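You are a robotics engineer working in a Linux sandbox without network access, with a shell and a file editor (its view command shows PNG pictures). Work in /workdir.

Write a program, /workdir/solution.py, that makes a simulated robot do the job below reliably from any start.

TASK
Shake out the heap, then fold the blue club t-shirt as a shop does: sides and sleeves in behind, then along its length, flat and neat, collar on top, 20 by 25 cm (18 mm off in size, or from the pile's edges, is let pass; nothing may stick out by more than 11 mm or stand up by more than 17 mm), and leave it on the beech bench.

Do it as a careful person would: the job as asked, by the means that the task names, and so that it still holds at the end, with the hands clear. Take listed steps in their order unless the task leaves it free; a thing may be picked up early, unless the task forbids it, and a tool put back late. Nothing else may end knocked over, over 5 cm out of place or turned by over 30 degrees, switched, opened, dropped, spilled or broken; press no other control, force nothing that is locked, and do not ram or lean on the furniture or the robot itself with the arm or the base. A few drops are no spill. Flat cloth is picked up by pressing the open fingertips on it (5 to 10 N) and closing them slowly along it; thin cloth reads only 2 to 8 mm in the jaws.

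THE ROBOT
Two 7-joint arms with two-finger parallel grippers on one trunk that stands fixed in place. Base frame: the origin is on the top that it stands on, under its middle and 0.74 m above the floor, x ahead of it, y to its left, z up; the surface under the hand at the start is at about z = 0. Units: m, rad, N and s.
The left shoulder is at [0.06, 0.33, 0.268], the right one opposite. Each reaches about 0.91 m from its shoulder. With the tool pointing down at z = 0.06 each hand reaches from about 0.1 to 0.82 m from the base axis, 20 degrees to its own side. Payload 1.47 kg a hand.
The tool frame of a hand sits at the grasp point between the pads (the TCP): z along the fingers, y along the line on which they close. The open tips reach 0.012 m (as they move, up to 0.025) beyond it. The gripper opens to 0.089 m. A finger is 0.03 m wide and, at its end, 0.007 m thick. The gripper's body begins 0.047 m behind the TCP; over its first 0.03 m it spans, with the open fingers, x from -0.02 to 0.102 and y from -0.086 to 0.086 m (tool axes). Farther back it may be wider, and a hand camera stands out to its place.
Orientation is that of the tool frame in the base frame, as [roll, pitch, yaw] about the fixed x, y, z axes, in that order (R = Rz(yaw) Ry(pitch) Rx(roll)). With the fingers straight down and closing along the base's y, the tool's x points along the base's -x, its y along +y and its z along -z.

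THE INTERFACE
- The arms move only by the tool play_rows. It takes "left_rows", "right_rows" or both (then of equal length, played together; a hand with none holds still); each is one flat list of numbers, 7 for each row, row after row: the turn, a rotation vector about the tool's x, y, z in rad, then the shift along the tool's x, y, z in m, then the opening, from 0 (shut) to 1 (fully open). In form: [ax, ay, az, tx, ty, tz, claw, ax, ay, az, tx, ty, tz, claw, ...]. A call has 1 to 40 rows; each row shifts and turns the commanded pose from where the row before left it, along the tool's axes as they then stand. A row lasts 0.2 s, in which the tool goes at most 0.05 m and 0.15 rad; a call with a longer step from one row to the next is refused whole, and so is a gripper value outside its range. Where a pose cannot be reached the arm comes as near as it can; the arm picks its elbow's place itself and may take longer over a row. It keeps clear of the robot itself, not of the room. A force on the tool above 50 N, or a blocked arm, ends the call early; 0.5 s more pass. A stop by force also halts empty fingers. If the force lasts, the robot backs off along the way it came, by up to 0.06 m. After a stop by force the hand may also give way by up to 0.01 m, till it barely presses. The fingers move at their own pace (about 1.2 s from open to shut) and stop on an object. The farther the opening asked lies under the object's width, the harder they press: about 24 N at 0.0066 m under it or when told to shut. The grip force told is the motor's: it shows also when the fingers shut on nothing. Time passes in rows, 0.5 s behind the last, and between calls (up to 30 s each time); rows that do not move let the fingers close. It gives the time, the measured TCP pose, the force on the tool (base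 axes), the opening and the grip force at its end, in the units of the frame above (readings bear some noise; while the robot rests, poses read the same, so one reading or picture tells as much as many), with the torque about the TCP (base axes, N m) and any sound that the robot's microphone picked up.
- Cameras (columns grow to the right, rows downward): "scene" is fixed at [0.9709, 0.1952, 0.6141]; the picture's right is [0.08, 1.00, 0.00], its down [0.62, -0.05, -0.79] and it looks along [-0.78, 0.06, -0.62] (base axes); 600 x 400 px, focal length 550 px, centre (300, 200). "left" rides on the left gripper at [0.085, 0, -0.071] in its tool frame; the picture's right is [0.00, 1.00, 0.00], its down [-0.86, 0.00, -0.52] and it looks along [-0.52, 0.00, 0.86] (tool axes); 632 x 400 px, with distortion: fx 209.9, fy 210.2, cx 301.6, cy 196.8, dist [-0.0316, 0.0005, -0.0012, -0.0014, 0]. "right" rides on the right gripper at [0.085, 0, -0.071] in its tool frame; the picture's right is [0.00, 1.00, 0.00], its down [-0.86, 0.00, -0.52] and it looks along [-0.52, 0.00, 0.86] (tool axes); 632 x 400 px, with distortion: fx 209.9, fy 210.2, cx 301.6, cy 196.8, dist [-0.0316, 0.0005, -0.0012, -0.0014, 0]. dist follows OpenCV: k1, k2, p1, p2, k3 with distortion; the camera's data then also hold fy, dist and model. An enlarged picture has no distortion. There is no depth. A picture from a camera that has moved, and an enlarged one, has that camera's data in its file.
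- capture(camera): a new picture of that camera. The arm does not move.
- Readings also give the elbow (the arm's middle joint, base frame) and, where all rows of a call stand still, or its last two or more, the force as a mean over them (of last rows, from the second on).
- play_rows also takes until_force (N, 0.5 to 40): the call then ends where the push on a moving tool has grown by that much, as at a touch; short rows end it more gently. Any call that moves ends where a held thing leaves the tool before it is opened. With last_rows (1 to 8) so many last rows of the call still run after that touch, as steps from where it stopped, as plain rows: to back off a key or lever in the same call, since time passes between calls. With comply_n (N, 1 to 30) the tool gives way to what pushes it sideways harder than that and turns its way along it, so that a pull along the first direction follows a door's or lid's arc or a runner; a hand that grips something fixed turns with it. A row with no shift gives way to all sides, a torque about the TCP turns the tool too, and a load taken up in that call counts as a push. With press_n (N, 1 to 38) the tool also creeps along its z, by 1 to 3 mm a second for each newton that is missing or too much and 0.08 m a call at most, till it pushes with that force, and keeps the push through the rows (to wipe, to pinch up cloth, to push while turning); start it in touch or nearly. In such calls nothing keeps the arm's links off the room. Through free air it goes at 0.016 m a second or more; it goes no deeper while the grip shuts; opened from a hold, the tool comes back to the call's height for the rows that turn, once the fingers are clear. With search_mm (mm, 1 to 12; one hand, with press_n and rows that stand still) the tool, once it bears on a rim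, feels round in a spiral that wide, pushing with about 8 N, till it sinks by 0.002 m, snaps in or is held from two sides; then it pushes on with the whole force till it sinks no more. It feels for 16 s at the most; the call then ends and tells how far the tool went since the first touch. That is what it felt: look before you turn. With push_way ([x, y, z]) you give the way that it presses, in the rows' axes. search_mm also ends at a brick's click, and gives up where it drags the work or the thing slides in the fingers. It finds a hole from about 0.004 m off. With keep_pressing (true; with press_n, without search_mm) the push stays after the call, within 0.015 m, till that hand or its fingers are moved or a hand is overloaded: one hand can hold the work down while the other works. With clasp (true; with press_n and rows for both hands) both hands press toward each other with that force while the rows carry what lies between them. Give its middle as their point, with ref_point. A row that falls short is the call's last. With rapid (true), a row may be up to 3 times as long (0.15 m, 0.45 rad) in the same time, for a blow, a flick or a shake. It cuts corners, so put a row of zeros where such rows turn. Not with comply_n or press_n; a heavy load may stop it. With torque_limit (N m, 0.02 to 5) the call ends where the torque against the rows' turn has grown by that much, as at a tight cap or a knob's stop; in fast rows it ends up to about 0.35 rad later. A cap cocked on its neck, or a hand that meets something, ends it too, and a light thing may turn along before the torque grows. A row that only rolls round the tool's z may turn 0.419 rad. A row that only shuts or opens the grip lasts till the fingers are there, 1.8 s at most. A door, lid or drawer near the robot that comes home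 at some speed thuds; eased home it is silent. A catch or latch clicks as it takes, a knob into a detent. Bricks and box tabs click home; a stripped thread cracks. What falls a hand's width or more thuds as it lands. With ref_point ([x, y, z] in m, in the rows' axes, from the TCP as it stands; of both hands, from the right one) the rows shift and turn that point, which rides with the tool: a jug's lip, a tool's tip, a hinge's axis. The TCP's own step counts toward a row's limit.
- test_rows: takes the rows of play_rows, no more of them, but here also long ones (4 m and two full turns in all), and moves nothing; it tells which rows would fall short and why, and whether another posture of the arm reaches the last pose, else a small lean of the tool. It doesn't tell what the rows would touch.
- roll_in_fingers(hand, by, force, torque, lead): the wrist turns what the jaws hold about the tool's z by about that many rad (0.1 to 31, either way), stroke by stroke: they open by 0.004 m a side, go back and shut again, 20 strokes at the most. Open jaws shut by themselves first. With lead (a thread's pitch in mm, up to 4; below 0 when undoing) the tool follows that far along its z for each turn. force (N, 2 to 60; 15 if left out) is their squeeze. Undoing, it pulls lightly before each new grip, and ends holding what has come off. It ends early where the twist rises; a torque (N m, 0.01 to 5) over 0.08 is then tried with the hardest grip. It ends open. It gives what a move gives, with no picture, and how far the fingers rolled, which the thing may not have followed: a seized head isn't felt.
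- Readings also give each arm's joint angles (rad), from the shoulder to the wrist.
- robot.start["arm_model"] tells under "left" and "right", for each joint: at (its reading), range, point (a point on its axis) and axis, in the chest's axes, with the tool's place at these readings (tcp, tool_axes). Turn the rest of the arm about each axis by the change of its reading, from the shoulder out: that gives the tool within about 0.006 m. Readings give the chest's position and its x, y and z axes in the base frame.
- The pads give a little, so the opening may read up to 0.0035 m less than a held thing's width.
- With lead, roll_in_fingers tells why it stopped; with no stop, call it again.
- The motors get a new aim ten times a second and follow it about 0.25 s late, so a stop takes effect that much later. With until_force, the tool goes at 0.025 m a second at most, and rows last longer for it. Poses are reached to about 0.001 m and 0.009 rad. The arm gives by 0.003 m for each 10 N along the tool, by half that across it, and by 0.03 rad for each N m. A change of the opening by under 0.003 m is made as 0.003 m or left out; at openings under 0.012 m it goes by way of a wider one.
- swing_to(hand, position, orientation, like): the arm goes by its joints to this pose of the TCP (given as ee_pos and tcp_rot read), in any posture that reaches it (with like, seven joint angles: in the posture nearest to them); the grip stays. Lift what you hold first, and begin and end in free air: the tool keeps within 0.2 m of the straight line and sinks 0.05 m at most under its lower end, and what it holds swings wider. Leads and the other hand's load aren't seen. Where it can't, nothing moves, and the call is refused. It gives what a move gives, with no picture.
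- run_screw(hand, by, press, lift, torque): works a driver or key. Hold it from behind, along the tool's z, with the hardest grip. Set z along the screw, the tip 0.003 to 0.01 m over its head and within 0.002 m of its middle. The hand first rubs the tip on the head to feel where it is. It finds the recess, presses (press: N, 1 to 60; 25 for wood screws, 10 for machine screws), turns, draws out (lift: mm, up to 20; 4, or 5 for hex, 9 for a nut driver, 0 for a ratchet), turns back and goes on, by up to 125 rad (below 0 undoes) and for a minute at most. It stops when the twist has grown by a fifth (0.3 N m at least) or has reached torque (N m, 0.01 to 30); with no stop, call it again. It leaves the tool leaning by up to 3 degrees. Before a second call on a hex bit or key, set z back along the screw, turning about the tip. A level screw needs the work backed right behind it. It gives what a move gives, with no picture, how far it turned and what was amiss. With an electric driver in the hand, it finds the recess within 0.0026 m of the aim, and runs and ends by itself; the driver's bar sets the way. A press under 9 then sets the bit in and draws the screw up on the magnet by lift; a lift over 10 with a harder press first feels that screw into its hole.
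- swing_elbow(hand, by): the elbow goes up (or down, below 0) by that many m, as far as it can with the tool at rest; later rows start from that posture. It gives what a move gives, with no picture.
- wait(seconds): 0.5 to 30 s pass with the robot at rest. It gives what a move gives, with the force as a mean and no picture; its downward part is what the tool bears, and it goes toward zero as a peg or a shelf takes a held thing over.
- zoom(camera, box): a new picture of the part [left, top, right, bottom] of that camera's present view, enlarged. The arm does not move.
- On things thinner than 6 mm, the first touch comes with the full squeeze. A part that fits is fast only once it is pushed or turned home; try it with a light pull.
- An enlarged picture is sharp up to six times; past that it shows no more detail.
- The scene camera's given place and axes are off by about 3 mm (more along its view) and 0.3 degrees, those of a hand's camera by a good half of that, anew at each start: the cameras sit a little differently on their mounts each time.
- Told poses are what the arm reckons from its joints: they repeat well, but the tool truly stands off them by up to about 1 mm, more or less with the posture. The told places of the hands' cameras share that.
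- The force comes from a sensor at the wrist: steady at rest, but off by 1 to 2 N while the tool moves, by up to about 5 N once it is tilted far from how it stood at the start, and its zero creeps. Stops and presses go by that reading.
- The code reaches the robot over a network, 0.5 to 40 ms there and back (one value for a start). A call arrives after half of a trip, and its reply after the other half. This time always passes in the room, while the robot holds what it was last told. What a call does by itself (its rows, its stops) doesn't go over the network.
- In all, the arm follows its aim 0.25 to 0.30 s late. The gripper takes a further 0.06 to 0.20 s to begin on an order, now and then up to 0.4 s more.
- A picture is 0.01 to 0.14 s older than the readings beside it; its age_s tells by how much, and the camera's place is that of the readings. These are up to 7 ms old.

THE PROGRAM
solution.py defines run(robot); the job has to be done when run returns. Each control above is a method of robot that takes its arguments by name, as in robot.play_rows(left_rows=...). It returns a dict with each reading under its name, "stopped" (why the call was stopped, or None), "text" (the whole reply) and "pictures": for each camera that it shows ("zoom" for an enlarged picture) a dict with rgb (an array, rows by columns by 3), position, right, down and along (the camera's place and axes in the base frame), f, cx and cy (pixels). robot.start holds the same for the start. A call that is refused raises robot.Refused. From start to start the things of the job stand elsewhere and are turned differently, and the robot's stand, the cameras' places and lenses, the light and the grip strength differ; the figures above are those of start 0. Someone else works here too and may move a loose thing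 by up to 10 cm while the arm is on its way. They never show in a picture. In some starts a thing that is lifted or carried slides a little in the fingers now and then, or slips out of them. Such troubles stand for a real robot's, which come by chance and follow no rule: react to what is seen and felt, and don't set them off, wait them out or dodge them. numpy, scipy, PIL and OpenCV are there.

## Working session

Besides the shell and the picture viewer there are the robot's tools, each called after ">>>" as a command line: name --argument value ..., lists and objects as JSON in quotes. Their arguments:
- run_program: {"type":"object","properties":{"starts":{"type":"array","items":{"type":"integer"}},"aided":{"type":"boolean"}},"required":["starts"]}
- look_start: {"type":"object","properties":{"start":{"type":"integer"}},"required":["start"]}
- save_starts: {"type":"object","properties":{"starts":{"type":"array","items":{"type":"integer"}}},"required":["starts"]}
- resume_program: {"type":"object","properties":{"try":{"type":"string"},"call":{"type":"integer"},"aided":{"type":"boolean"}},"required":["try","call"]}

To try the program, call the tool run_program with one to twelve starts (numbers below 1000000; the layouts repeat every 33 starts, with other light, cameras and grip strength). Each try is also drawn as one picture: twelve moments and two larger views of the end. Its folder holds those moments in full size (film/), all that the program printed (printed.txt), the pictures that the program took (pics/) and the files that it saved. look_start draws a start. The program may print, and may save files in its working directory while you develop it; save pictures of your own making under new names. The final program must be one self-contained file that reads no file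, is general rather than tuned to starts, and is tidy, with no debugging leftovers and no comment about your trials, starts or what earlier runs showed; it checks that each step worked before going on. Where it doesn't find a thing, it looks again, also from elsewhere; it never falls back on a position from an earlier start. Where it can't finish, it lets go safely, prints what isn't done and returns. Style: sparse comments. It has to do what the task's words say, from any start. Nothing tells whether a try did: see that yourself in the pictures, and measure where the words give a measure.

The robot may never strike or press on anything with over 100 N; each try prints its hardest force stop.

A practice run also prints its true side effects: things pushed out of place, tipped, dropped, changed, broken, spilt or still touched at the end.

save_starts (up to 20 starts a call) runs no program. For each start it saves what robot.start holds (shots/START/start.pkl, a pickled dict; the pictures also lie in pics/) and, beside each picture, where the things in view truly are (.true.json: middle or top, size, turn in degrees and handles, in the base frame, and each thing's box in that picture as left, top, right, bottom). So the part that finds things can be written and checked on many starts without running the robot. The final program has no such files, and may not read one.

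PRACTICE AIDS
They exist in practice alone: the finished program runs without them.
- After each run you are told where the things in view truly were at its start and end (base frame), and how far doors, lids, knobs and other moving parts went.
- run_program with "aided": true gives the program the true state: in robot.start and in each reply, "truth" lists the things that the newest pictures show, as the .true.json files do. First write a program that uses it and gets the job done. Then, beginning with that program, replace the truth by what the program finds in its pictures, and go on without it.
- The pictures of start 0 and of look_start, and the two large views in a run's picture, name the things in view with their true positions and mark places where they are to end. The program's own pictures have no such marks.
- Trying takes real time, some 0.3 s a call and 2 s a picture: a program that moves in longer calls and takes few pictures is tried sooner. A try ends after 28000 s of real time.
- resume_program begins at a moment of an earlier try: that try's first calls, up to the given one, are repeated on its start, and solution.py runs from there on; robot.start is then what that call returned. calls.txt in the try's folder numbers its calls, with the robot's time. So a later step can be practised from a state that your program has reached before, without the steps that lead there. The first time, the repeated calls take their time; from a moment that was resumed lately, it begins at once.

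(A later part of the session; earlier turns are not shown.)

View /workdir/pics/m.png

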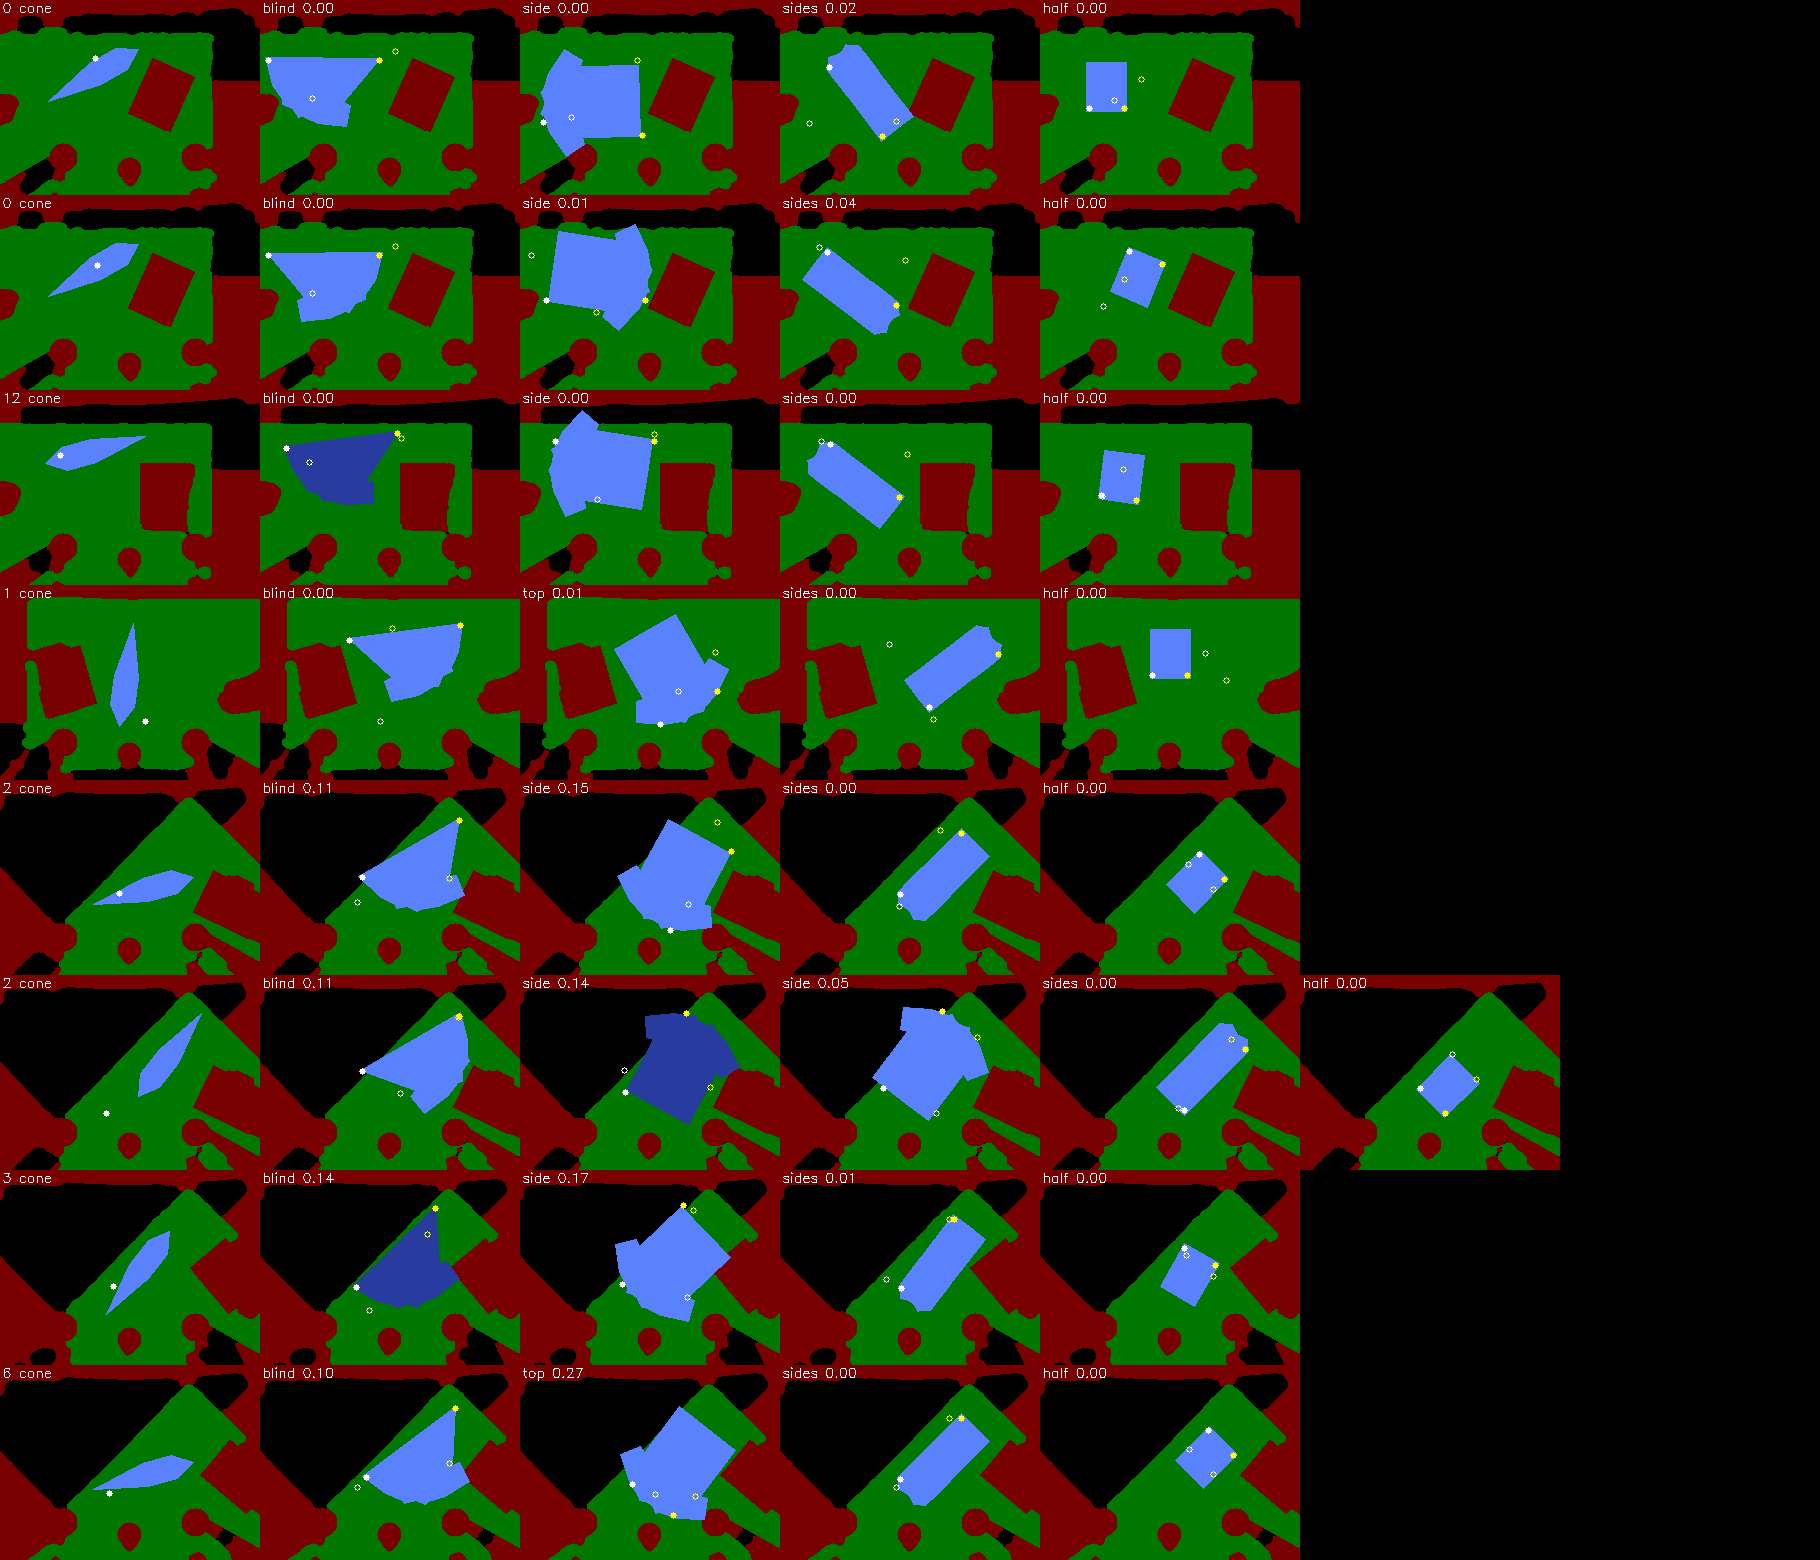

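```bash
cd /workdir && cat src/a_base.py src/b_see.py
```

```text
import pickle, time  # dev
import itertools
from collections import Counter, namedtuple

import cv2
import numpy as np
from scipy import ndimage
from scipy.spatial.transform import Rotation

HANDS = ("left", "right")
SIDE = {"left": 1, "right": -1}
SHOULDER = {h: np.array([0.06, 0.33 * s]) for h, s in SIDE.items()}
SHOULDER_Z = 0.268
TIP = 0.025          # shut fingertips beyond the TCP
ARM = 0.625          # longest comfortable span from shoulder to wrist
WRIST_TURN = 2.85    # most yaw of a hand from its arm's heading
CLEAR_Z = 0.16       # fingertip height for travel
UP = np.array([0.0, 0.0, 1.0])
LOG, T0 = open("log.txt", "a"), time.time()  # dev
def note(*a): print(f"[{time.time() - T0:.0f}]", *[np.round(x, 3).tolist() if isinstance(x, (np.ndarray, float)) else x for x in a], file=LOG, flush=True)  # dev


class Trouble(Exception):
    """A step went wrong in a way that a fresh look may mend."""


def norm(v):
    return np.linalg.norm(v, axis=-1)


def unit(v):
    v = np.asarray(v, float)
    return v / (norm(v)[..., None] + 1e-12)


def heading(v):
    return np.arctan2(v[..., 1], v[..., 0])


def way(angle):
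    return np.stack([np.cos(angle), np.sin(angle)], -1)


def perp(v):
    return np.stack([-v[..., 1], v[..., 0]], -1)


def dot(a, b):
    return (a * b).sum(-1)


def wrap(angle):
    return (angle + np.pi) % (2 * np.pi) - np.pi


def over(value, limit):
    return np.maximum(value - limit, 0)


def pose(xy, z, yaw, lean=(0, 0), claw=0.0):
    """Fingertips at xy, z; the camera on the side that yaw points to; the fingers swung toward lean."""
    return np.array([*xy, z, yaw, *lean, claw], float)


def lifted(p, z=None, claw=None):
    return np.array([*p[:2], p[2] if z is None else z, *p[3:6], p[6] if claw is None else claw])


def tool(p):
    turn = Rotation.from_rotvec([p[5], -p[4], 0]) * Rotation.from_rotvec(UP * p[3])
    axes = turn.as_matrix() * [1, -1, -1]
    return p[:3] - TIP * axes[:, 2], axes


def wrist(r, z, tilt):
    """Reach and height over the shoulder of the wrist, for fingertips r out and swung outward by tilt."""
    return (r - 0.272 * np.sin(tilt) - 0.076 * np.cos(tilt),
            z + 0.272 * np.cos(tilt) - 0.076 * np.sin(tilt) - SHOULDER_Z)


def easy_lean(hand, xy, z):
    """The least lean at which the arm holds a hand there, neither stretched nor cramped."""
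    out = xy - SHOULDER[hand]
    tilts = np.array(sorted(np.arange(-0.4, 1.21, 0.02), key=abs))
    reach, height = wrist(norm(out), z, tilts)
    strain = over(np.hypot(reach, height), ARM - 0.015) + over(0.25, reach)
    return unit(out) * tilts[np.argmin(strain)]


class Arms:
    def __init__(self, robot):
        self.robot = robot
        self.state = robot.start
        self.claw = {h: min(self.gap(h) / 0.089, 1.0) for h in HANDS}

    def gap(self, hand):
        return self.state[hand + "_finger_gap"]

    def force(self, hand):
        return np.array(self.state[hand + "_force"])

    def joints(self, hand):
        return np.array(self.state[hand + "_joint angles"])

    def frame(self, hand):
        return (np.array(self.state[hand + "_ee_pos"]),
                Rotation.from_euler("xyz", self.state[hand + "_tcp_rot"]).as_matrix())

    def pose(self, hand):
        tcp, axes = self.frame(hand)
        tip, along = tcp + TIP * axes[:, 2], axes[:, 2]
        lean = unit(along[:2]) * np.arccos(np.clip(-along[2], -1, 1))
        yaw = heading(Rotation.from_rotvec([-lean[1], lean[0], 0]).apply(axes[:, 0]))
        rough = heading(tip[:2] - SHOULDER[hand]) + SIDE[hand] * self.joints(hand)[6]
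        return pose(tip[:2], tip[2], rough + wrap(yaw - rough), lean, self.claw[hand])

    def rows(self, hand, path):
        tcp, axes = self.frame(hand)
        rows = []
        for p in path:
            to, turned = tool(p)
            rows += [*Rotation.from_matrix(axes.T @ turned).as_rotvec(), *(axes.T @ (to - tcp)), p[6]]
            tcp, axes = to, turned
        return [float(v) for v in rows]

    def play(self, paths, **options):
        """Plays one pose a row; tells why the call stopped early, if it did."""
        count = len(next(iter(paths.values())))
        for first in range(0, count, 40):
            part = {h: path[first:first + 40] for h, path in paths.items()}
            self.state = self.robot.play_rows(**{h + "_rows": self.rows(h, p) for h, p in part.items()}, **options)
            self.claw.update({h: p[-1][6] for h, p in part.items()})
            note("   play", self.state["clock"], count, options, *[x for h in paths for x in (h[0], self.pose(h)[:3], self.gap(h), self.force(h), self.joints(h).round(1), round(self.state[h + '_elbow'][0], 2))], self.state["stopped"] or "")  # dev
            if "out of reach" in self.state["text"]:
                note("   !!", [l for l in self.state["text"].split("\n") if "out of reach" in l])  # dev
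                if any(norm(self.pose(h)[:3] - p[-1][:3]) > 0.012 or abs(self.pose(h)[3] - p[-1][3]) > 0.2
                       for h, p in part.items()):
                    raise Trouble("a hand fell short")
            if self.state["stopped"]:
                if "until_force" not in options or "limit" in self.state["stopped"] or "blocked" in self.state["stopped"]:
                    raise Trouble(self.state["stopped"])
                return self.state["stopped"]

    def paths(self, ways, step, turn):
        """Cuts equally many waypoints for each hand into rows."""
        points = {h: [self.pose(h), *w] for h, w in ways.items()}
        paths = {h: [] for h in ways}
        for i in range(len(next(iter(ways.values())))):
            legs = {h: p[i + 1] - p[i] for h, p in points.items()}
            count = max(max(norm(d[:3]) / step, (abs(d[3]) + norm(d[4:6])) / turn) for d in legs.values())
            count = max(1, int(np.ceil(count)))
            for h, leg in legs.items():
                paths[h] += [lifted(points[h][i] + leg * k / count, claw=points[h][i + 1][6])
                             for k in range(1, count + 1)]
        return paths

    def move(self, ways, step=0.045, **options):
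        if step > 0.045:
            return self.play(self.paths(ways, step, 0.3), rapid=True, **options)
        return self.play(self.paths(ways, step, 0.13), **options)

    def can(self, ways):
        paths = self.paths(ways, 0.15, 0.7)
        try:
            reply = self.robot.test_rows(**{h + "_rows": self.rows(h, p) for h, p in paths.items()})
        except self.robot.Refused as refusal:
            note("   test refused", str(refusal))  # dev
            return False
        if "fall short" in reply["text"]: note("   test:", reply["text"])  # dev
        return "would fall short" not in reply["text"]

    def swing(self, hand, p):
        """Goes by the joints, ending with the elbow over the arm's own line; False if the robot refuses."""
        now, joints = self.pose(hand), self.joints(hand)
        if norm(now[:3] - p[:3]) < 0.004 and norm(now[3:6] - p[3:6]) < 0.03 and abs(joints[2]) < 0.5:
            return True
        tcp, axes = tool(p)
        out = heading(p[:2] - SHOULDER[hand])
        like = np.array([-SIDE[hand] * out, -0.3, 0, 1.9, 0, 1.3, SIDE[hand] * (p[3] - out)])
        try:
            self.state = self.robot.swing_to(hand=hand, position=tcp.tolist(), like=like.tolist(),
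                                             orientation=Rotation.from_matrix(axes).as_euler("xyz").tolist())
        except self.robot.Refused as refusal:
            note("   swing refused", hand, p, str(refusal))  # dev
            return False
        note("   swing", self.state["clock"], hand[0], self.pose(hand), self.joints(hand).round(1), self.state["stopped"] or "")  # dev
        if self.state["stopped"]:
            raise Trouble(self.state["stopped"])
        return True

    def travel(self, goals):
        """Takes the hands through free air to their goals, whichever can go first."""
        waiting = [h for h, p in goals.items() if not self.swing(h, p)]
        if waiting and (len(waiting) == len(goals) or not self.swing(waiting[0], goals[waiting[0]])):
            return False
        claws = {h: [lifted(self.pose(h), claw=p[6])] for h, p in goals.items() if abs(p[6] - self.claw[h]) > 0.05}
        if claws:
            self.play(claws)
        return True

    def open_hands(self):
        self.state = self.robot.play_rows(**{h + "_rows": [0, 0, 0, 0, 0, 0, 0.5] for h in HANDS})
        self.claw = dict.fromkeys(HANDS, 0.5)

    def picture(self, camera):
        reply = self.robot.capture(camera=camera)
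        if "truth" in reply: self.truth = reply["truth"]  # dev
        return reply["pictures"][camera]

    def zoom(self, camera, box):
        return self.robot.zoom(camera=camera, box=[int(v) for v in box])["pictures"]["zoom"]


WORLD = (-0.3, -0.9), (0.95, 0.9)
TUB, TUB_Z = np.array([0.296, 0.226]), 0.085
Corner = namedtuple("Corner", "xy out turn")


def project(pic, points):
    d = points - pic["position"]
    depth = np.maximum(d @ pic["along"], 1e-3)
    x, y = d @ pic["right"] / depth, d @ pic["down"] / depth
    if "dist" in pic:
        k1, k2, p1, p2, _ = pic["dist"]
        r2 = np.minimum(x * x + y * y, 6.0)
        k = 1 + k1 * r2 + k2 * r2 * r2
        x, y = x * k + 2 * p1 * x * y + p2 * (r2 + 2 * x * x), y * k + p1 * (r2 + 2 * y * y) + 2 * p2 * x * y
    return np.stack([pic["f"] * x + pic["cx"], pic.get("fy", pic["f"]) * y + pic["cy"]], -1)


class Grid:
    """Square cells on the bench's plane; rows run along x, columns along y."""

    def __init__(self, low, high, cell):
        self.low, self.cell = np.array(low, float), cell
        self.shape = tuple(np.ceil((np.array(high) - self.low) / cell).astype(int))

    def points(self):
        return self.xy(np.moveaxis(np.indices(self.shape, np.float32), 0, -1))

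    def xy(self, index):
        return self.low + index * self.cell

    def index(self, xy):
        return (xy - self.low) / self.cell

    def at(self, field, xy):
        i = np.rint(self.index(xy)).astype(int)
        return field[np.clip(i[..., 0], 0, self.shape[0] - 1), np.clip(i[..., 1], 0, self.shape[1] - 1)]

    def pixels(self, pic, z=0.0):
        xy = self.points()
        return (project(pic, np.dstack([xy, np.full(self.shape, z)])) - 0.5).astype(np.float32)

    def depth(self, mask):
        """Signed distance into the mask."""
        return (ndimage.distance_transform_edt(mask) - ndimage.distance_transform_edt(~mask)) * self.cell


def sample(image, pixels):
    return cv2.remap(image, pixels[..., 0], pixels[..., 1], cv2.INTER_LINEAR)


def disc(radius):
    return cv2.getStructuringElement(cv2.MORPH_ELLIPSE, (2 * radius + 1, 2 * radius + 1))


def morph(mask, operation, radius):
    return cv2.morphologyEx(mask.astype(np.uint8), operation, disc(radius)) > 0


def largest(mask):
    labels, count = ndimage.label(mask)
    return labels == 1 + np.argmax(np.bincount(labels.ravel())[1:]) if count else mask


def logs(rgb, blur):
    return np.log(cv2.GaussianBlur(rgb.astype(np.float32), (0, 0), blur) + 4)


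def blueness(rgb, blur=0.8):
    light = logs(rgb, blur)
    return light[..., 2] - light[..., 0]


def past_fingers(pic):
    """Where a hand's camera sees past its own open gripper."""
    mask = np.ones(pic["rgb"].shape[:2], np.uint8)
    outline = [(0, 400), (0, 385), (110, 315), (195, 222), (228, 222), (235, 275), (195, 342), (412, 342),
               (370, 275), (375, 222), (408, 222), (490, 315), (632, 385), (632, 400)]
    cv2.fillPoly(mask, [np.array(outline)], 0)
    return mask


def find_tub(pics, known=None):
    """Fits the tub's bright rim round a pale inside: (match, middle, turn), and the match at the known place."""
    grid = Grid(*WORLD, 0.004) if known is None else Grid(known[0] - 0.34, known[0] + 0.34, 0.004)
    rim, pale, count = (np.zeros(grid.shape, np.float32) for _ in range(3))
    for pic in pics:
        pixels = grid.pixels(pic, TUB_Z)
        seen = sample(past_fingers(pic), pixels) > 0
        light = logs(pic["rgb"], 0.7)[..., 2]
        ridge = np.clip(light - cv2.morphologyEx(light, cv2.MORPH_OPEN, disc(3)), 0, 0.15) / 0.15
        blue = sample(blueness(pic["rgb"], 2), pixels)
        wood = np.percentile(blue[seen], 30) if seen.any() else 0
        rim += seen * sample(ridge, pixels)
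        pale += seen * (blue > wood + 0.2) * (blue < wood + 0.8)
        count += seen
    rim, pale = cv2.GaussianBlur(rim / np.maximum(count, 1), (0, 0), 0.8), pale / np.maximum(count, 1)
    offsets = (np.moveaxis(np.indices((111, 111)), 0, -1) - 55) * grid.cell
    best, stayed = (-np.inf, None, None), 0
    for turn in np.radians(np.arange(0, 180, 2)):
        out = beyond_tub(offsets, turn)
        line, inside, round_it = np.exp(-(out / 0.003) ** 2), out < -0.04, (out > 0.01) & (out < 0.025)
        score = (cv2.filter2D(rim, -1, line / line.sum() - round_it / round_it.sum())
                 + 0.3 * cv2.filter2D(pale, -1, inside / inside.sum() - round_it / round_it.sum()))
        i = np.unravel_index(np.argmax(score), score.shape)
        if score[i] > best[0]:
            best = score[i], grid.xy(np.array(i)), turn
        if known is not None and abs(np.sin(turn - known[1])) < 0.05:
            stayed = max(stayed, score[norm(grid.points() - known[0]) < 0.01].max())
    return best, stayed


def beyond_tub(offsets, turn):
    return (np.abs(offsets @ np.array([way(turn), perp(way(turn))]).T) - TUB / 2).max(-1)


class Bench:
    """A map of the bench: where cloth may lie, and what the hands must keep off."""

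    def __init__(self, pics):
        grid = self.grid = Grid(*WORLD, 0.005)
        views = []
        for pic in pics:
            pixels = grid.pixels(pic)
            light = sample(logs(pic["rgb"], 1.2), pixels)
            seen = (sample(past_fingers(pic), pixels) > 0) & (light[..., 0] > np.log(30))
            views.append((seen, light[..., 0] - light[..., 1], light[..., 1] - light[..., 2]))
        blue = [seen & (rg + gb < -0.15) for seen, rg, gb in views]
        self.shirt = largest(morph(sum(blue) >= min(2, len(pics)), cv2.MORPH_OPEN, 1))
        if not self.shirt.any():
            raise Trouble("the shirt is not in view")
        outside = -grid.depth(self.shirt)
        wood, floor, other = (np.zeros(grid.shape) for _ in range(3))
        for (seen, rg, gb), shirt in zip(views, blue):
            ring = seen & (outside > 0.02) & (outside < 0.12) & (gb > 0.15)
            if ring.sum() < 100:
                continue
            ring &= gb > 0.7 * np.percentile(gb[ring], 80)
            tint = gb - np.median(gb[ring])
            red = rg - 0.5 * gb
            red = cv2.GaussianBlur(red - np.median(red[ring]), (0, 0), 1.2)
            is_wood = seen & (tint > -0.13) & (tint < 0.2) & (red < 0.04) & (red > -0.08)
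            is_floor = seen & (tint > -0.1) & (tint < 0.3) & (red >= 0.04) & (red < 0.25)
            wood += is_wood | shirt
            floor += morph(is_floor, cv2.MORPH_OPEN, 2)
            other += seen & ~is_wood & ~is_floor & ~shirt
        self.votes = wood, floor, other  # dev
        free = morph((2 * wood > other) & (wood > floor), cv2.MORPH_CLOSE, 2) | self.shirt
        free = morph(free, cv2.MORPH_OPEN, 5)
        labels, _ = ndimage.label(free)
        free = labels == np.bincount(labels[self.shirt & free], minlength=2).argmax()
        void = morph(~free & (floor + wood > 0), cv2.MORPH_OPEN, 7)
        xy = grid.points()
        body = (norm(xy) < 0.06) | (norm(xy - SHOULDER["left"]) < 0.07) | (norm(xy - SHOULDER["right"]) < 0.07)
        self.free = free & ~body
        self.solid = morph(~free & ~void, cv2.MORPH_OPEN, 2) | body
        top = cv2.fillConvexPoly(np.zeros(grid.shape, np.uint8), cv2.convexHull(np.argwhere(free)[:, ::-1].astype(np.int32)), 1)
        self.wall_field = grid.depth(~morph(self.solid & (top == 0), cv2.MORPH_OPEN, 8))
        self.tub = None
        self.add_tub(pics)

    def add_tub(self, pics):
        (match, middle, turn), _ = find_tub(pics, self.tub)
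        note("TUB", match, middle, np.degrees(turn))  # dev
        if match > 0.2:
            self.tub = middle, turn
            taken = beyond_tub(self.grid.points() - middle, turn) < 0.004
            self.free, self.solid = self.free & ~taken, self.solid | taken
        self.room_field, self.air_field = self.grid.depth(self.free), self.grid.depth(~self.solid)

    def tub_moved(self, pics):
        if self.tub is None:
            return False
        (match, middle, _), stayed = find_tub(pics, self.tub)
        note("  tub check", match, stayed, middle - self.tub[0])  # dev
        return match > 0.2 and stayed < 0.65 * match

    def room(self, xy):
        return self.grid.at(self.room_field, xy)

    def air(self, xy):
        return self.grid.at(self.air_field, xy)

    def wall(self, xy):
        return self.grid.at(self.wall_field, xy)


class Shape:
    """The shirt as seen from above: its mask, and its outline anticlockwise in steps of STEP."""
    STEP = 0.002

    def __init__(self, whole, tiles):
        coarse = Grid(*WORLD, 0.004)
        xy = coarse.points()[self.find(whole, coarse)]
        grid = self.grid = Grid(xy.min(0) - 0.03, xy.max(0) + 0.03, 0.0005)
        total = sample(whole["rgb"], grid.pixels(whole, 0.004)).astype(np.float32) * 1e-3
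        weight = np.full(grid.shape, 1e-3, np.float32)
        for tile in tiles:
            pixels = grid.pixels(tile, 0.004)
            rows, cols = tile["rgb"].shape[:2]
            inside = np.minimum(np.minimum(pixels[..., 0], cols - 1 - pixels[..., 0]),
                                np.minimum(pixels[..., 1], rows - 1 - pixels[..., 1]))
            share = np.clip((inside - 2) / 20, 0, 1)
            total += sample(tile["rgb"], pixels) * share[..., None]
            weight += share
        self.rgb = total / weight[..., None]
        self.blue = blueness(self.rgb, 1.5)
        level = np.percentile(self.blue, 90) * 0.5 + np.percentile(self.blue, 10) * 0.5
        mask = largest(morph(morph(self.blue > level, cv2.MORPH_OPEN, 2), cv2.MORPH_CLOSE, 8))
        self.mask = ndimage.binary_fill_holes(mask)
        self.area = self.mask.sum() * grid.cell ** 2
        self.middle = grid.xy(np.array(ndimage.center_of_mass(self.mask)))
        self.depth_field = grid.depth(self.mask)
        ring = cv2.findContours(self.mask.astype(np.uint8), cv2.RETR_EXTERNAL, cv2.CHAIN_APPROX_NONE)[0][0]
        ring = ndimage.gaussian_filter1d(grid.xy(ring[:, 0, ::-1]), 3, axis=0, mode="wrap")
        if dot(perp(ring), np.roll(ring, -1, 0)).sum() < 0:
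            ring = ring[::-1]
        self.outline = resample(ring, self.STEP)
        self.out = outward(self.outline, 3)
        self.corners = self.find_corners()
        xy, inside = grid.points()[::8, ::8], self.depth_field[::8, ::8] > 0.004
        light = logs(self.rgb, 1.5)
        tint = light[::8, ::8] - np.median(light[self.mask], 0)
        self.cells = xy[::2, ::2][inside[::2, ::2]]
        self.orange = xy[inside & (tint[..., 0] > 0.35) & (tint[..., 2] < 0.02)]
        self.white = xy[inside & (tint[..., 0] > 0.5) & (tint[..., 2] > 0.1)]

    @staticmethod
    def find(pic, grid):
        pixels = grid.pixels(pic, 0.004)
        blue = (sample(blueness(pic["rgb"]), pixels) > 0.15) & (sample(past_fingers(pic), pixels) > 0)
        mask = largest(morph(blue, cv2.MORPH_OPEN, 1))
        if mask.sum() * grid.cell ** 2 < 0.006:
            raise Trouble("the shirt is not in view")
        return mask

    def depth(self, xy):
        return self.grid.at(self.depth_field, xy)

    def find_corners(self, reach=0.03, least=0.6):
        k = int(reach / self.STEP)
        before = unit(self.outline - np.roll(self.outline, k, 0))
        after = unit(np.roll(self.outline, -k, 0) - self.outline)
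        turn = wrap(heading(after) - heading(before))
        peaks = np.flatnonzero((turn >= min(least, turn.max())) & (turn == ndimage.maximum_filter1d(turn, k + 1, mode="wrap")))
        return [Corner(self.outline[i], unit(before[i] - after[i]), turn[i]) for i in peaks]


class Box:
    """The rectangle that a folded shirt fills, with up toward the collar, and how neatly it does."""

    def __init__(self, shape, up):
        turn = heading(up)
        for slack in (0.6, 0.2, 0.1):
            off = wrap(4 * (heading(shape.out) - turn)) / 4
            turn += np.average(off, weights=np.exp(-(off / slack) ** 2))
        self.up, self.right = way(turn), -perp(way(turn))
        own, out = (v @ np.array([self.right, self.up]).T for v in (shape.outline, shape.out))
        edges = [s * own[s * out[:, k] > min(0.8, 0.9 * (s * out[:, k]).max()), k] for k in (0, 1) for s in (-1, 1)]
        left, right, low, high = (np.percentile(e, 60) for e in edges)
        self.size = np.array([left + right, low + high])
        self.middle = (right - left) / 2 * self.right + (high - low) / 2 * self.up
        self.outline = own - [(right - left) / 2, (high - low) / 2]
        self.proud = np.r_[-self.outline.min(0), self.outline.max(0)] - np.tile(self.size / 2, 2)
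        self.filled = shape.area / self.size.prod()

    def at(self, u, v):
        return self.middle + u * self.right + v * self.up
```

```bash
cd /workdir && cat src/b_tee.py src/c_plan.py src/c_hold.py
```

```text
def resample(points, step):
    run = np.r_[0, np.cumsum(norm(np.diff(points, axis=0)))]
    return np.stack([np.interp(np.arange(0, run[-1], step), run, points[:, k]) for k in (0, 1)], 1)


def outward(ring, reach):
    return -perp(unit(np.roll(ring, -reach, 0) - np.roll(ring, reach, 0)))


def mirrored(half):
    return np.r_[half, half[::-1] * [-1, 1]]


# The shirt laid flat, as (across, up from the middle of the hem).
HEM, ARMPIT, CUFF, SLEEVE, SEAM, COLLAR, NECK = map(np.array, (
    (0.177, 0), (0.177, 0.291), (0.211, 0.279), (0.267, 0.371), (0.149, 0.451), (0.053, 0.494), (0, 0.477)))
TEE = mirrored(np.array([(0, 0), HEM, ARMPIT, CUFF, SLEEVE, SEAM, (0.066, 0.478), COLLAR, (0.027, 0.481), NECK]))
TEE_AREA = 0.181
TEE_RING = resample(TEE, 0.006)
TEE_OUT = outward(TEE_RING, 1)
TEE_GRID = Grid((-0.6, -0.4), (0.6, 0.9), 0.004)
TEE_DEPTH = TEE_GRID.depth(cv2.fillPoly(np.zeros(TEE_GRID.shape, np.uint8), [np.rint(TEE_GRID.index(TEE)[:, ::-1]).astype(int)], 1) > 0)


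def on_print(uv):
    """How near points of the front lie to its lettering and to its rings."""
    text = norm(np.maximum(np.abs(uv - [0, 0.269]) - [0.07, 0.013], 0))
    rings = np.abs(norm(np.abs(uv - [0, 0.349]) - 0.028) - 0.02)
    cross = norm(np.maximum(np.abs(uv - [0, 0.349]) - 0.03, 0))
    return np.minimum(text, cross + 0.004), rings


class Tee:
    """The flat shirt's outline put at some place and turn on what is seen."""

    def __init__(self, hem, up):
        self.hem, self.up, self.right = hem, up, -perp(up)

    def at(self, uv, side=1):
        uv = np.asarray(uv)
        return self.hem + side * uv[..., :1] * self.right + uv[..., 1:] * self.up

    def turned(self, uv, side=1):
        return self.at(uv, side) - self.hem

    def own(self, xy):
        return (xy - self.hem) @ np.array([self.right, self.up]).T

    def match(self, shape, part, slack):
        """For points of the outline: how well the seen outline runs along them, and where."""
        points, out = self.at(TEE_RING[part]), self.turned(TEE_OUT[part])
        ring, ring_out = shape.outline[::2], shape.out[::2]
        misfit = (norm(points[:, None] - ring) / slack) ** 2 + (1 - out @ ring_out.T) / 0.1
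        i = misfit.argmin(1)
        return np.exp(-0.5 * misfit[np.arange(len(i)), i]), ring[i]

    def snug(self, shape, part=slice(None), slacks=(0.02, 0.015, 0.01, 0.01)):
        tee = self
        for slack in slacks:
            weight, seen = tee.match(shape, part, slack)
            points, out = tee.at(TEE_RING[part]), tee.turned(TEE_OUT[part])
            pivot = points.mean(0)
            rows = np.c_[out, dot(perp(points - pivot), out) / 0.1]
            step = np.linalg.solve(rows.T * weight @ rows + 0.5 * np.eye(3), rows.T * weight @ dot(seen - points, out))
            turn = step[2] / 0.1
            spin = np.array([way(turn), perp(way(turn))])
            tee = Tee(pivot + step[:2] + (tee.hem - pivot) @ spin, tee.up @ spin)
        return tee

    def rate(self, shape):
        self.fits = self.match(shape, slice(None), 0.01)[0]
        self.spill = (TEE_GRID.at(TEE_DEPTH, self.own(shape.cells)) < -0.015).mean() * shape.area
        white, orange = on_print(self.own(shape.white))[0], on_print(self.own(shape.orange))[1]
        self.printed = (np.exp(-(white / 0.01) ** 2).sum() + np.exp(-(orange / 0.008) ** 2).sum()) * 0.004 ** 2
        self.front = self.printed > 0.0003
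        self.score = (0.006 * (self.fits * np.where(TEE_RING[:, 1] > 0.27, 1.3, 1)).sum() - 12 * self.spill
                      + 150 * self.printed)
        return self.score


def recognise(shape):
    """The places of the flat outline that explain the picture best, best first."""
    grid = Grid(shape.middle - 0.6, shape.middle + 0.6, 0.008)
    ring, out = shape.outline[::3], shape.out[::3]
    found = []
    for turn in np.radians(np.arange(0, 360, 5)):
        tee = Tee(np.zeros(2), way(turn))
        i, j = np.nonzero(out @ tee.turned(TEE_OUT).T > 0.96)
        cells = np.clip(np.rint(grid.index(ring[i] - tee.at(TEE_RING[j]))).astype(int), 0, min(grid.shape) - 1)
        votes = np.zeros(grid.shape, np.float32)
        np.add.at(votes, tuple(cells.T), 1)
        votes = cv2.GaussianBlur(votes, (0, 0), 1.2)
        peaks = np.argwhere((votes == ndimage.maximum_filter(votes, 5)) & (votes > 0.4 * votes.max()))
        for peak in sorted(peaks, key=lambda p: -votes[tuple(p)])[:6]:
            found.append(Tee(grid.xy(peak), way(turn)))
    found = [tee.snug(shape) for tee in sorted(found, key=lambda t: -t.rate(shape))[:30]]
    return sorted(found, key=lambda t: -t.rate(shape))


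def off_line(point, a, b):
    t = np.clip(dot(point - a, b - a) / (dot(b - a, b - a) + 1e-9), 0, 1)
    return norm(a + (b - a) * t[..., None] - point)


def arm_strain(hand, xy, farthest):
    """How far a hand at xy is beyond what its arm does with ease, in metres."""
    r = norm(xy - SHOULDER[hand])
    return (over(r, farthest) + over(0.24, r) + over(0.16, norm(xy)) + over(0.12, off_line(np.zeros(2), SHOULDER[hand], xy))
            + over(0.2, norm(xy - SHOULDER[hand] * [1, -1])) + over(-0.05, xy[..., 0] - 0.1))


def pair_strain(left, right, farthest):
    a, b = SHOULDER["left"], SHOULDER["right"]
    apart = np.minimum(off_line(left, b, right), off_line(right, a, left))
    crossed = ((dot(perp(left - a), b - a) * dot(perp(left - a), right - a) < 0)
               & (dot(perp(right - b), a - b) * dot(perp(right - b), left - b) < 0))
    return (arm_strain("left", left, farthest) + arm_strain("right", right, farthest)
            + over(0.16, np.where(crossed, -apart, apart)))


def spot_strain(bench, xy):
    """How far a hand that comes down at xy lacks room."""
    return over(0.075, bench.air(xy)) + over(0.13, bench.wall(xy)) + over(0.025, bench.room(xy))


def pinch_strain(bench, p, q):
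    return (np.minimum(pair_strain(p, q, 0.68), pair_strain(q, p, 0.68)) + spot_strain(bench, p) + spot_strain(bench, q))


HAND_OUTLINE = np.array([(0.105, 0.025), (0.105, -0.025), (0.06, 0), (0.035, 0.075), (0.035, -0.075), (0, 0.075),
                         (0, -0.075), (-0.03, 0.07), (-0.03, -0.07), (-0.04, 0.03), (-0.04, -0.03)])


def hand_outline(p):
    return p[:2] - 0.09 * p[4:6] + HAND_OUTLINE @ np.array([way(p[3]), perp(way(p[3]))])


def knock(bench, p):
    outline = hand_outline(p)
    return over(0.03, bench.wall(outline)).max() + (p[2] < 0.06) * over(0.012, bench.air(outline)).max()


def pinch_lean(hand, xy, yaw):
    """Leans a stretched arm's hand about the line on which it closes, so that both fingers still touch."""
    out, along = xy - SHOULDER[hand], way(yaw)
    for tilt in np.arange(0, 0.41, 0.05):
        lean = along * np.sign(dot(along, out)) * tilt
        top = out - 0.272 * np.sin(tilt) * unit(lean)
        radial = dot(unit(top), lean)
        if np.hypot(norm(top) - 0.076 * np.cos(radial), 0.272 * np.cos(tilt) - 0.076 * np.sin(radial) - SHOULDER_Z) < ARM:
            break
    return lean


def turn_wrists(bench, ways):
    """Picks for each hand the half turn that keeps its wrist in range and its camera clear: (worst knock, ways)."""
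    options = {}
    for hand, points in ways.items():
        options[hand] = []
        for half in range(-4, 5):
            turned = np.array(points) + [0, 0, 0, half * np.pi, 0, 0, 0]
            out = heading(turned[:, :2] - SHOULDER[hand])
            twist = np.abs(turned[:, 3] - out)
            if twist[0] > WRIST_TURN:
                continue
            turned[:, 3] = np.clip(turned[:, 3], out - WRIST_TURN, out + WRIST_TURN)
            worst = max(knock(bench, p) for p in turned)
            cost = 3 * worst + 0.04 * over(twist.max(), WRIST_TURN) + 0.004 * over(twist.max(), 1.6)
            options[hand].append((cost, worst, list(turned)))
    best = np.inf, None, None
    for choice in itertools.product(*options.values()):
        costs, knocks, points = zip(*choice)
        cost = sum(costs)
        if len(points) == 2:
            cost += over(0.07, min(norm(hand_outline(p)[:, None] - hand_outline(q)).min() for p, q in zip(*points)))
        if cost < best[0]:
            best = cost, max(knocks), dict(zip(ways, points))
    return best[1:]


class Places:
    """Every place and turn at which cloth might be laid, to be costed all at once."""

    def __init__(self, bench, sides):
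        self.bench = bench
        xy = Grid((0.1, -0.6), (0.75, 0.6), 0.015).points().reshape(-1, 2)
        xy = xy[bench.room(xy) > 0.005]
        trails = way(np.radians(np.arange(0, 360, 7.5)))
        i, j, k = np.indices((len(xy), len(trails), len(sides))).reshape(3, -1)
        self.middle, self.trail = xy[i], trails[j]
        self.across = perp(self.trail) * np.array(list(sides))[k, None]
        self.cost = np.array(list(sides.values()), float)[k]

    def at(self, across, behind):
        return self.middle + across * self.across + behind * self.trail

    def need_room(self, points):
        for across, behind, weight in points:
            room = self.bench.room(self.at(across, behind))
            self.cost += weight * (over(0.012, room) + 0.05 * over(0.05, room))

    def keep(self, count):
        chosen = np.argsort(self.cost)[:count]
        self.middle, self.trail, self.across, self.cost = (
            v[chosen] for v in (self.middle, self.trail, self.across, self.cost))

    def ranked(self, count):
        """The cheapest places, each well apart from those before it."""
        cost = self.cost.copy()
        for _ in range(count):
            i = np.argmin(cost)
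            yield self.cost[i], self.middle[i], self.trail[i], self.across[i]
            cost[(norm(self.middle - self.middle[i]) < 0.035) & (dot(self.trail, self.trail[i]) > 0.97)] = np.inf


def plan_cone(bench, hand, length=0.52):
    """Where one hand should trail the hanging shirt out, so that two hands then reach its ends."""
    places = Places(bench, {1: 0})
    places.need_room([(a, b, 1) for a, b in ((0, 0), (0, 0.13), (0.06, 0.25), (-0.06, 0.25), (0.08, 0.4), (-0.08, 0.4), (0, length))])
    places.keep(20000)
    end, far = places.at(0, 0), places.at(0, length - 0.04)
    places.cost += 2 * (arm_strain(hand, end, 0.68) + arm_strain(hand, far, 0.7) + arm_strain(hand, places.at(0, length / 2), 0.7))
    places.cost += 2 * spot_strain(bench, end) + pinch_strain(bench, end, far) + pinch_strain(bench, end, places.at(0, length - 0.12))
    return places.ranked(3)


def plan_lay(bench, hold):
    """Places for laying down what two hands hold, cheapest first."""
    places = Places(bench, hold.sides)
    half = hold.span / 2
    places.cost += 2 * pair_strain(places.at(half, 0), places.at(-half, 0), 0.7)
    places.keep(40000)
    places.need_room(hold.cloth)
    places.keep(15000)
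    for behind, z in hold.path:
        left, right = places.at(half, behind), places.at(-half, behind)
        places.cost += pair_strain(left, right, np.interp(z, (0.02, 0.2, 0.4, 0.55), (0.7, 0.8, 0.81, 0.78)))
        for xy in (left, right):
            places.cost += over(0.13, bench.wall(xy)) + (z < 0.06) * 2 * over(0.07, bench.air(xy))
    for weight, pairs in hold.later:
        places.cost += weight * np.min([pinch_strain(bench, places.at(*p), places.at(*q)) for p, q in pairs], 0)
    return places.ranked(6)


OPEN = 0.5           # opening from which a pinch closes
CREST = 0.018        # height of the pinched ridge over the fingertips
WIDTH, LENGTH = 0.2, 0.25
HEM_EDGE, TOP_EDGE = np.array([WIDTH / 2, 0]), np.array([WIDTH / 2, 0.467])


class Grip:
    """A pinch at xy that raises a ridge along the given direction; the hand drifts by shift as it closes."""

    def __init__(self, xy, ridge, shift=(0, 0), own=None):
        self.xy, self.yaw, self.shift, self.own = np.array(xy), heading(ridge), np.array(shift, float), own

    def pose(self, hand):
        return pose(self.xy, 0.008, self.yaw, pinch_lean(hand, self.xy, self.yaw), OPEN)


def corner_grip(corner, own=None):
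    return Grip(corner.xy - 0.019 * corner.out, corner.out, -0.007 * corner.out, own)


def trailing(drop, drag=0.05):
    """The hands' way, as (behind their last place, height), that lays hanging cloth out behind them."""
    return [(drop - drag, drop + 0.04), (drop / 2, drop / 2 + 0.02), (0.04, 0.04), (0, 0.014)]


class Hold:
    """Two pinches and how the cloth is to be put down, in (toward the left hand, behind the hands)."""
    taut, shakes, wipe = True, 2, 0.0

    def __init__(self, name, left, right):
        self.name, self.grips = name, {"left": left, "right": right}
        self.line = left.xy - right.xy
        self.span, self.sides, self.later = norm(self.line), {1: 0, -1: 0}, []

    def same_face(self, toward):
        """The side that leaves the same face up, for cloth that now lies in the direction toward."""
        return 1 if dot(perp(toward), self.line) > 0 else -1


class BlindHold(Hold):
    """By two corners of unknown kind."""

    def __init__(self, left, right):
        super().__init__("blind", left, right)
        self.span = min(self.span + 0.03, 0.53)
        a, drop = self.span / 2, np.interp(self.span, (0.32, 0.52), (0.45, 0.33))
        self.path = trailing(drop)
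        foot = np.interp(self.span, (0.32, 0.52), (0.16, 0.1))
        self.cloth = [(x * np.interp(b, (0, 1), (a + 0.02, foot)), b * drop, 1 - 0.4 * b)
                      for x in (-1, -0.5, 0, 0.5, 1) for b in (0, 0.33, 0.67, 1)]
        if self.span > 0.44:
            self.later = [(0.5, [((s * a, 0), (-s * 0.1, 0.2))]) for s in (1, -1)]
        else:
            self.later = [(0.3, [((s * a, 0), (s * a, drop - 0.08))]) for s in (1, -1)]


class FlatHold(Hold):
    """By two known points of the shirt, to lay it out front up."""

    def __init__(self, name, left, right, tee):
        super().__init__(name, left, right)
        self.span = norm(left.own - right.own)
        across, middle = unit(left.own - right.own), (left.own + right.own) / 2
        behind = perp(across) * np.sign(dot(perp(across), [0, 0.25] - middle))

        def local(uv):
            return (np.array(uv) - middle) @ np.array([across, behind]).T

        drop = local(TEE)[:, 1].max() - 0.01
        self.path = trailing(drop)
        body = local([(u, v) for u in (-0.177, -0.09, 0, 0.09, 0.177) for v in (0, 0.12, 0.24, 0.35, 0.46)])
        sleeves = local([(s * u, v) for s in (1, -1) for u, v in (CUFF, SLEEVE, (0.22, 0.36))])
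        self.cloth = [(a, b, 0.7) for a, b in body if b > -0.03] + [(a, b, 0.4) for a, b in sleeves if b > -0.03]
        pairs = [local([(s * 0.1, 0.016), (s * 0.1, 0.45)]) for s in (1, -1)]
        self.later = [(3, [max(pairs, key=lambda p: p[:, 1].sum())] if name == "side" else pairs)]
        if name == "top":
            self.later.append((1, [local([(0.15, 0.016), (-0.15, 0.016)])]))
        side = self.same_face(tee.turned(behind)) * (-1 if name == "side" and not tee.front else 1)
        self.sides = {side: 0, -side: 0.25 if name == "side" else 0.15}


class SideFold(Hold):
    """By the ends of one fold line: its flap hangs behind, and the other flap is laid down first."""
    taut, shakes, wipe = False, 1, 0.03

    def __init__(self, left, right, tee):
        super().__init__("sides", left, right)
        self.span += 0.003
        turn = WIDTH - CREST
        self.path = [(-0.025, 2 * turn + 0.025), (turn, turn), (0.02, 0.02), (0, 0.008)]
        self.cloth = [(a, b, 1.5) for a in np.linspace(-0.26, 0.26, 7) for b in (-0.03, 0.08, turn + 0.015)]
        middle = WIDTH / 2 - CREST
        self.later = [(4, [((0, middle - 0.088), (0, middle + 0.088))])]
        self.sides = {self.same_face(tee.turned([-left.own[0], 0])): 0}


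class HalfFold(Hold):
    """By both edges halfway along: the hem's half is trailed in under the collar's half."""
    taut, shakes, wipe = False, 0, 0.03

    def __init__(self, left, right, up):
        super().__init__("half", left, right)
        self.span += 0.002
        drop = LENGTH - CREST
        self.path = [(drop + 0.03, drop + 0.025), (drop / 2 + 0.03, drop / 2), (0.04, 0.025), (0, 0.01)]
        self.cloth = [(a, b, 2) for a in (-0.12, 0, 0.12) for b in (-0.05, 0.08, 0.19, drop + 0.05)]
        self.sides = {self.same_face(up): 0}


def edge_anchor(shape, tee, own):
    """A pinch where the seen outline runs along the flat shirt's hem or shoulder, and how surely it does."""
    part = np.argsort(norm(TEE_RING - own))[:7]
    weight, seen = tee.match(shape, part, 0.016)
    up = np.array([0, 1 if own[1] > 0.2 else -1])
    out = tee.turned(up)
    point = tee.at(own) + out * np.median(dot(seen - tee.at(TEE_RING[part]), out))
    return np.mean(weight), Grip(point - 0.016 * out, out, own=own - 0.016 * up)


def corner_anchor(shape, tee, own):
    """A pinch at the seen corner that best matches one of the flat shirt, and how well it does."""
    out = unit(own - [0, 0.2])

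    def match(corner):
        return np.exp(-(norm(corner.xy - tee.at(own)) / 0.06) ** 2 - (1 - dot(corner.out, tee.turned(out))) ** 2 / 0.3)

    corner = max(shape.corners, key=match)
    return match(corner), corner_grip(corner, own - 0.019 * out)


def top_edge(u):
    return np.array([u, np.interp(abs(u), (0.066, SEAM[0], SLEEVE[0]), (0.478, SEAM[1], SLEEVE[1]))])


def known_holds(shape, tee):
    """Holds by parts of the shirt that lie open, as (worth, name, grip, grip)."""
    def best(anchors, shares):
        return sorted(((share * sure, grip) for (sure, grip), share in zip(anchors, shares)), key=lambda a: -a[0])[:2]

    def pairs(name, worth, first, second):
        return [(worth * (min(a[0], b[0]) + 0.1 * (a[0] + b[0])), name, a[1], b[1]) for a in first for b in second]

    found, hems, tops = [], [], []
    for s in (1, -1):
        hem = [edge_anchor(shape, tee, np.array([s * u, 0])) for u in (0.075, 0.1, 0.125, 0.15)]
        top = [edge_anchor(shape, tee, top_edge(s * u)) for u in (0.075, 0.1, 0.135, 0.18)]
        hem.append(corner_anchor(shape, tee, HEM * [s, 1]))
        top.append(corner_anchor(shape, tee, SLEEVE * [s, 1]))
        found += pairs("side", 1, best(hem, (0.8, 1, 0.97, 0.9, 0.8)), best(top, (0.8, 1, 0.95, 0.7, 0.35)))
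        hems.append(best(hem, (0.6, 0.7, 0.85, 1, 0.85)))
        tops.append(best(top, (0.8, 1, 0.9, 0.7, 0.7)))
    found += pairs("hem", 0.65, *hems) + pairs("top", 0.5, *tops)
    return [hold for hold in found if hold[0] > 0.25]


def fold_lines(shape, tee):
    """Pinches at the ends of each fold line beside which the shirt lies flat and square."""
    u, v = TEE_RING.T
    for s in (1, -1):
        stretches = ((v < 0.002) & (s * u > -0.03), (np.abs(s * u - HEM[0]) < 0.002) & (v < 0.27),
                     (v > 0.43) & (s * u > 0) & (s * u < 0.18))
        snug = tee.snug(shape, np.any(stretches, 0), (0.015, 0.01, 0.008, 0.008))
        fits = [snug.match(shape, part, 0.008)[0].mean() for part in stretches]
        ends = [edge_anchor(shape, snug, p * [s, 1]) for p in (HEM_EDGE, TOP_EDGE)]
        note("  fold line", s, np.array(fits), ends[0][0], ends[1][0])  # dev
        if min(fits) > 0.55 and min(ends[0][0], ends[1][0]) > 0.8:
            yield 1 + np.mean(fits), "sides", ends[0][1], ends[1][1]


def blind_holds(shape, held):
    """Holds for a shirt that is not yet recognised; held tells where the hands last let it go."""
    corners = shape.corners
    if len(held) == 2:
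        across = perp(unit(held[0] - held[1]))
        depth = [abs(dot(c.xy - held[0], across)) for c in corners]
    else:
        depth = [norm(c.xy - (held[0] if held else shape.middle)) for c in corners]
    fresh = [(d / max(depth)) ** 3 * np.interp(c.turn, (0.6, 1.5), (0.7, 1)) for c, d in zip(corners, depth)]
    found = [(0.1 + 0.08 * f, "cone", corner_grip(c), None) for c, f in zip(corners, fresh)]
    ends = [(min(corners, key=lambda c: norm(c.xy - xy)), 0.75) for xy in held]
    for (a, first), (b, second) in itertools.combinations([*zip(corners, fresh), *ends], 2):
        span = norm(a.xy - b.xy)
        if len(held) == 1:
            worth = 0.55 * np.interp(span, (0.41, 0.49), (0, 1))
        else:
            worth = 0.4 * np.interp(span, (0.16, 0.28, 0.38, 0.5), (0, 1, 1, 0.8)) * np.interp(max(depth), (0.1, 0.17), (0, 1))
        again = len(held) == 2 and all(norm(np.array(held) - c.xy).min() < 0.07 for c in (a, b))
        if held and not again and worth * first * second > 0.1:
            found.append((worth * first * second, "blind", corner_grip(a), corner_grip(b)))
    return found
```

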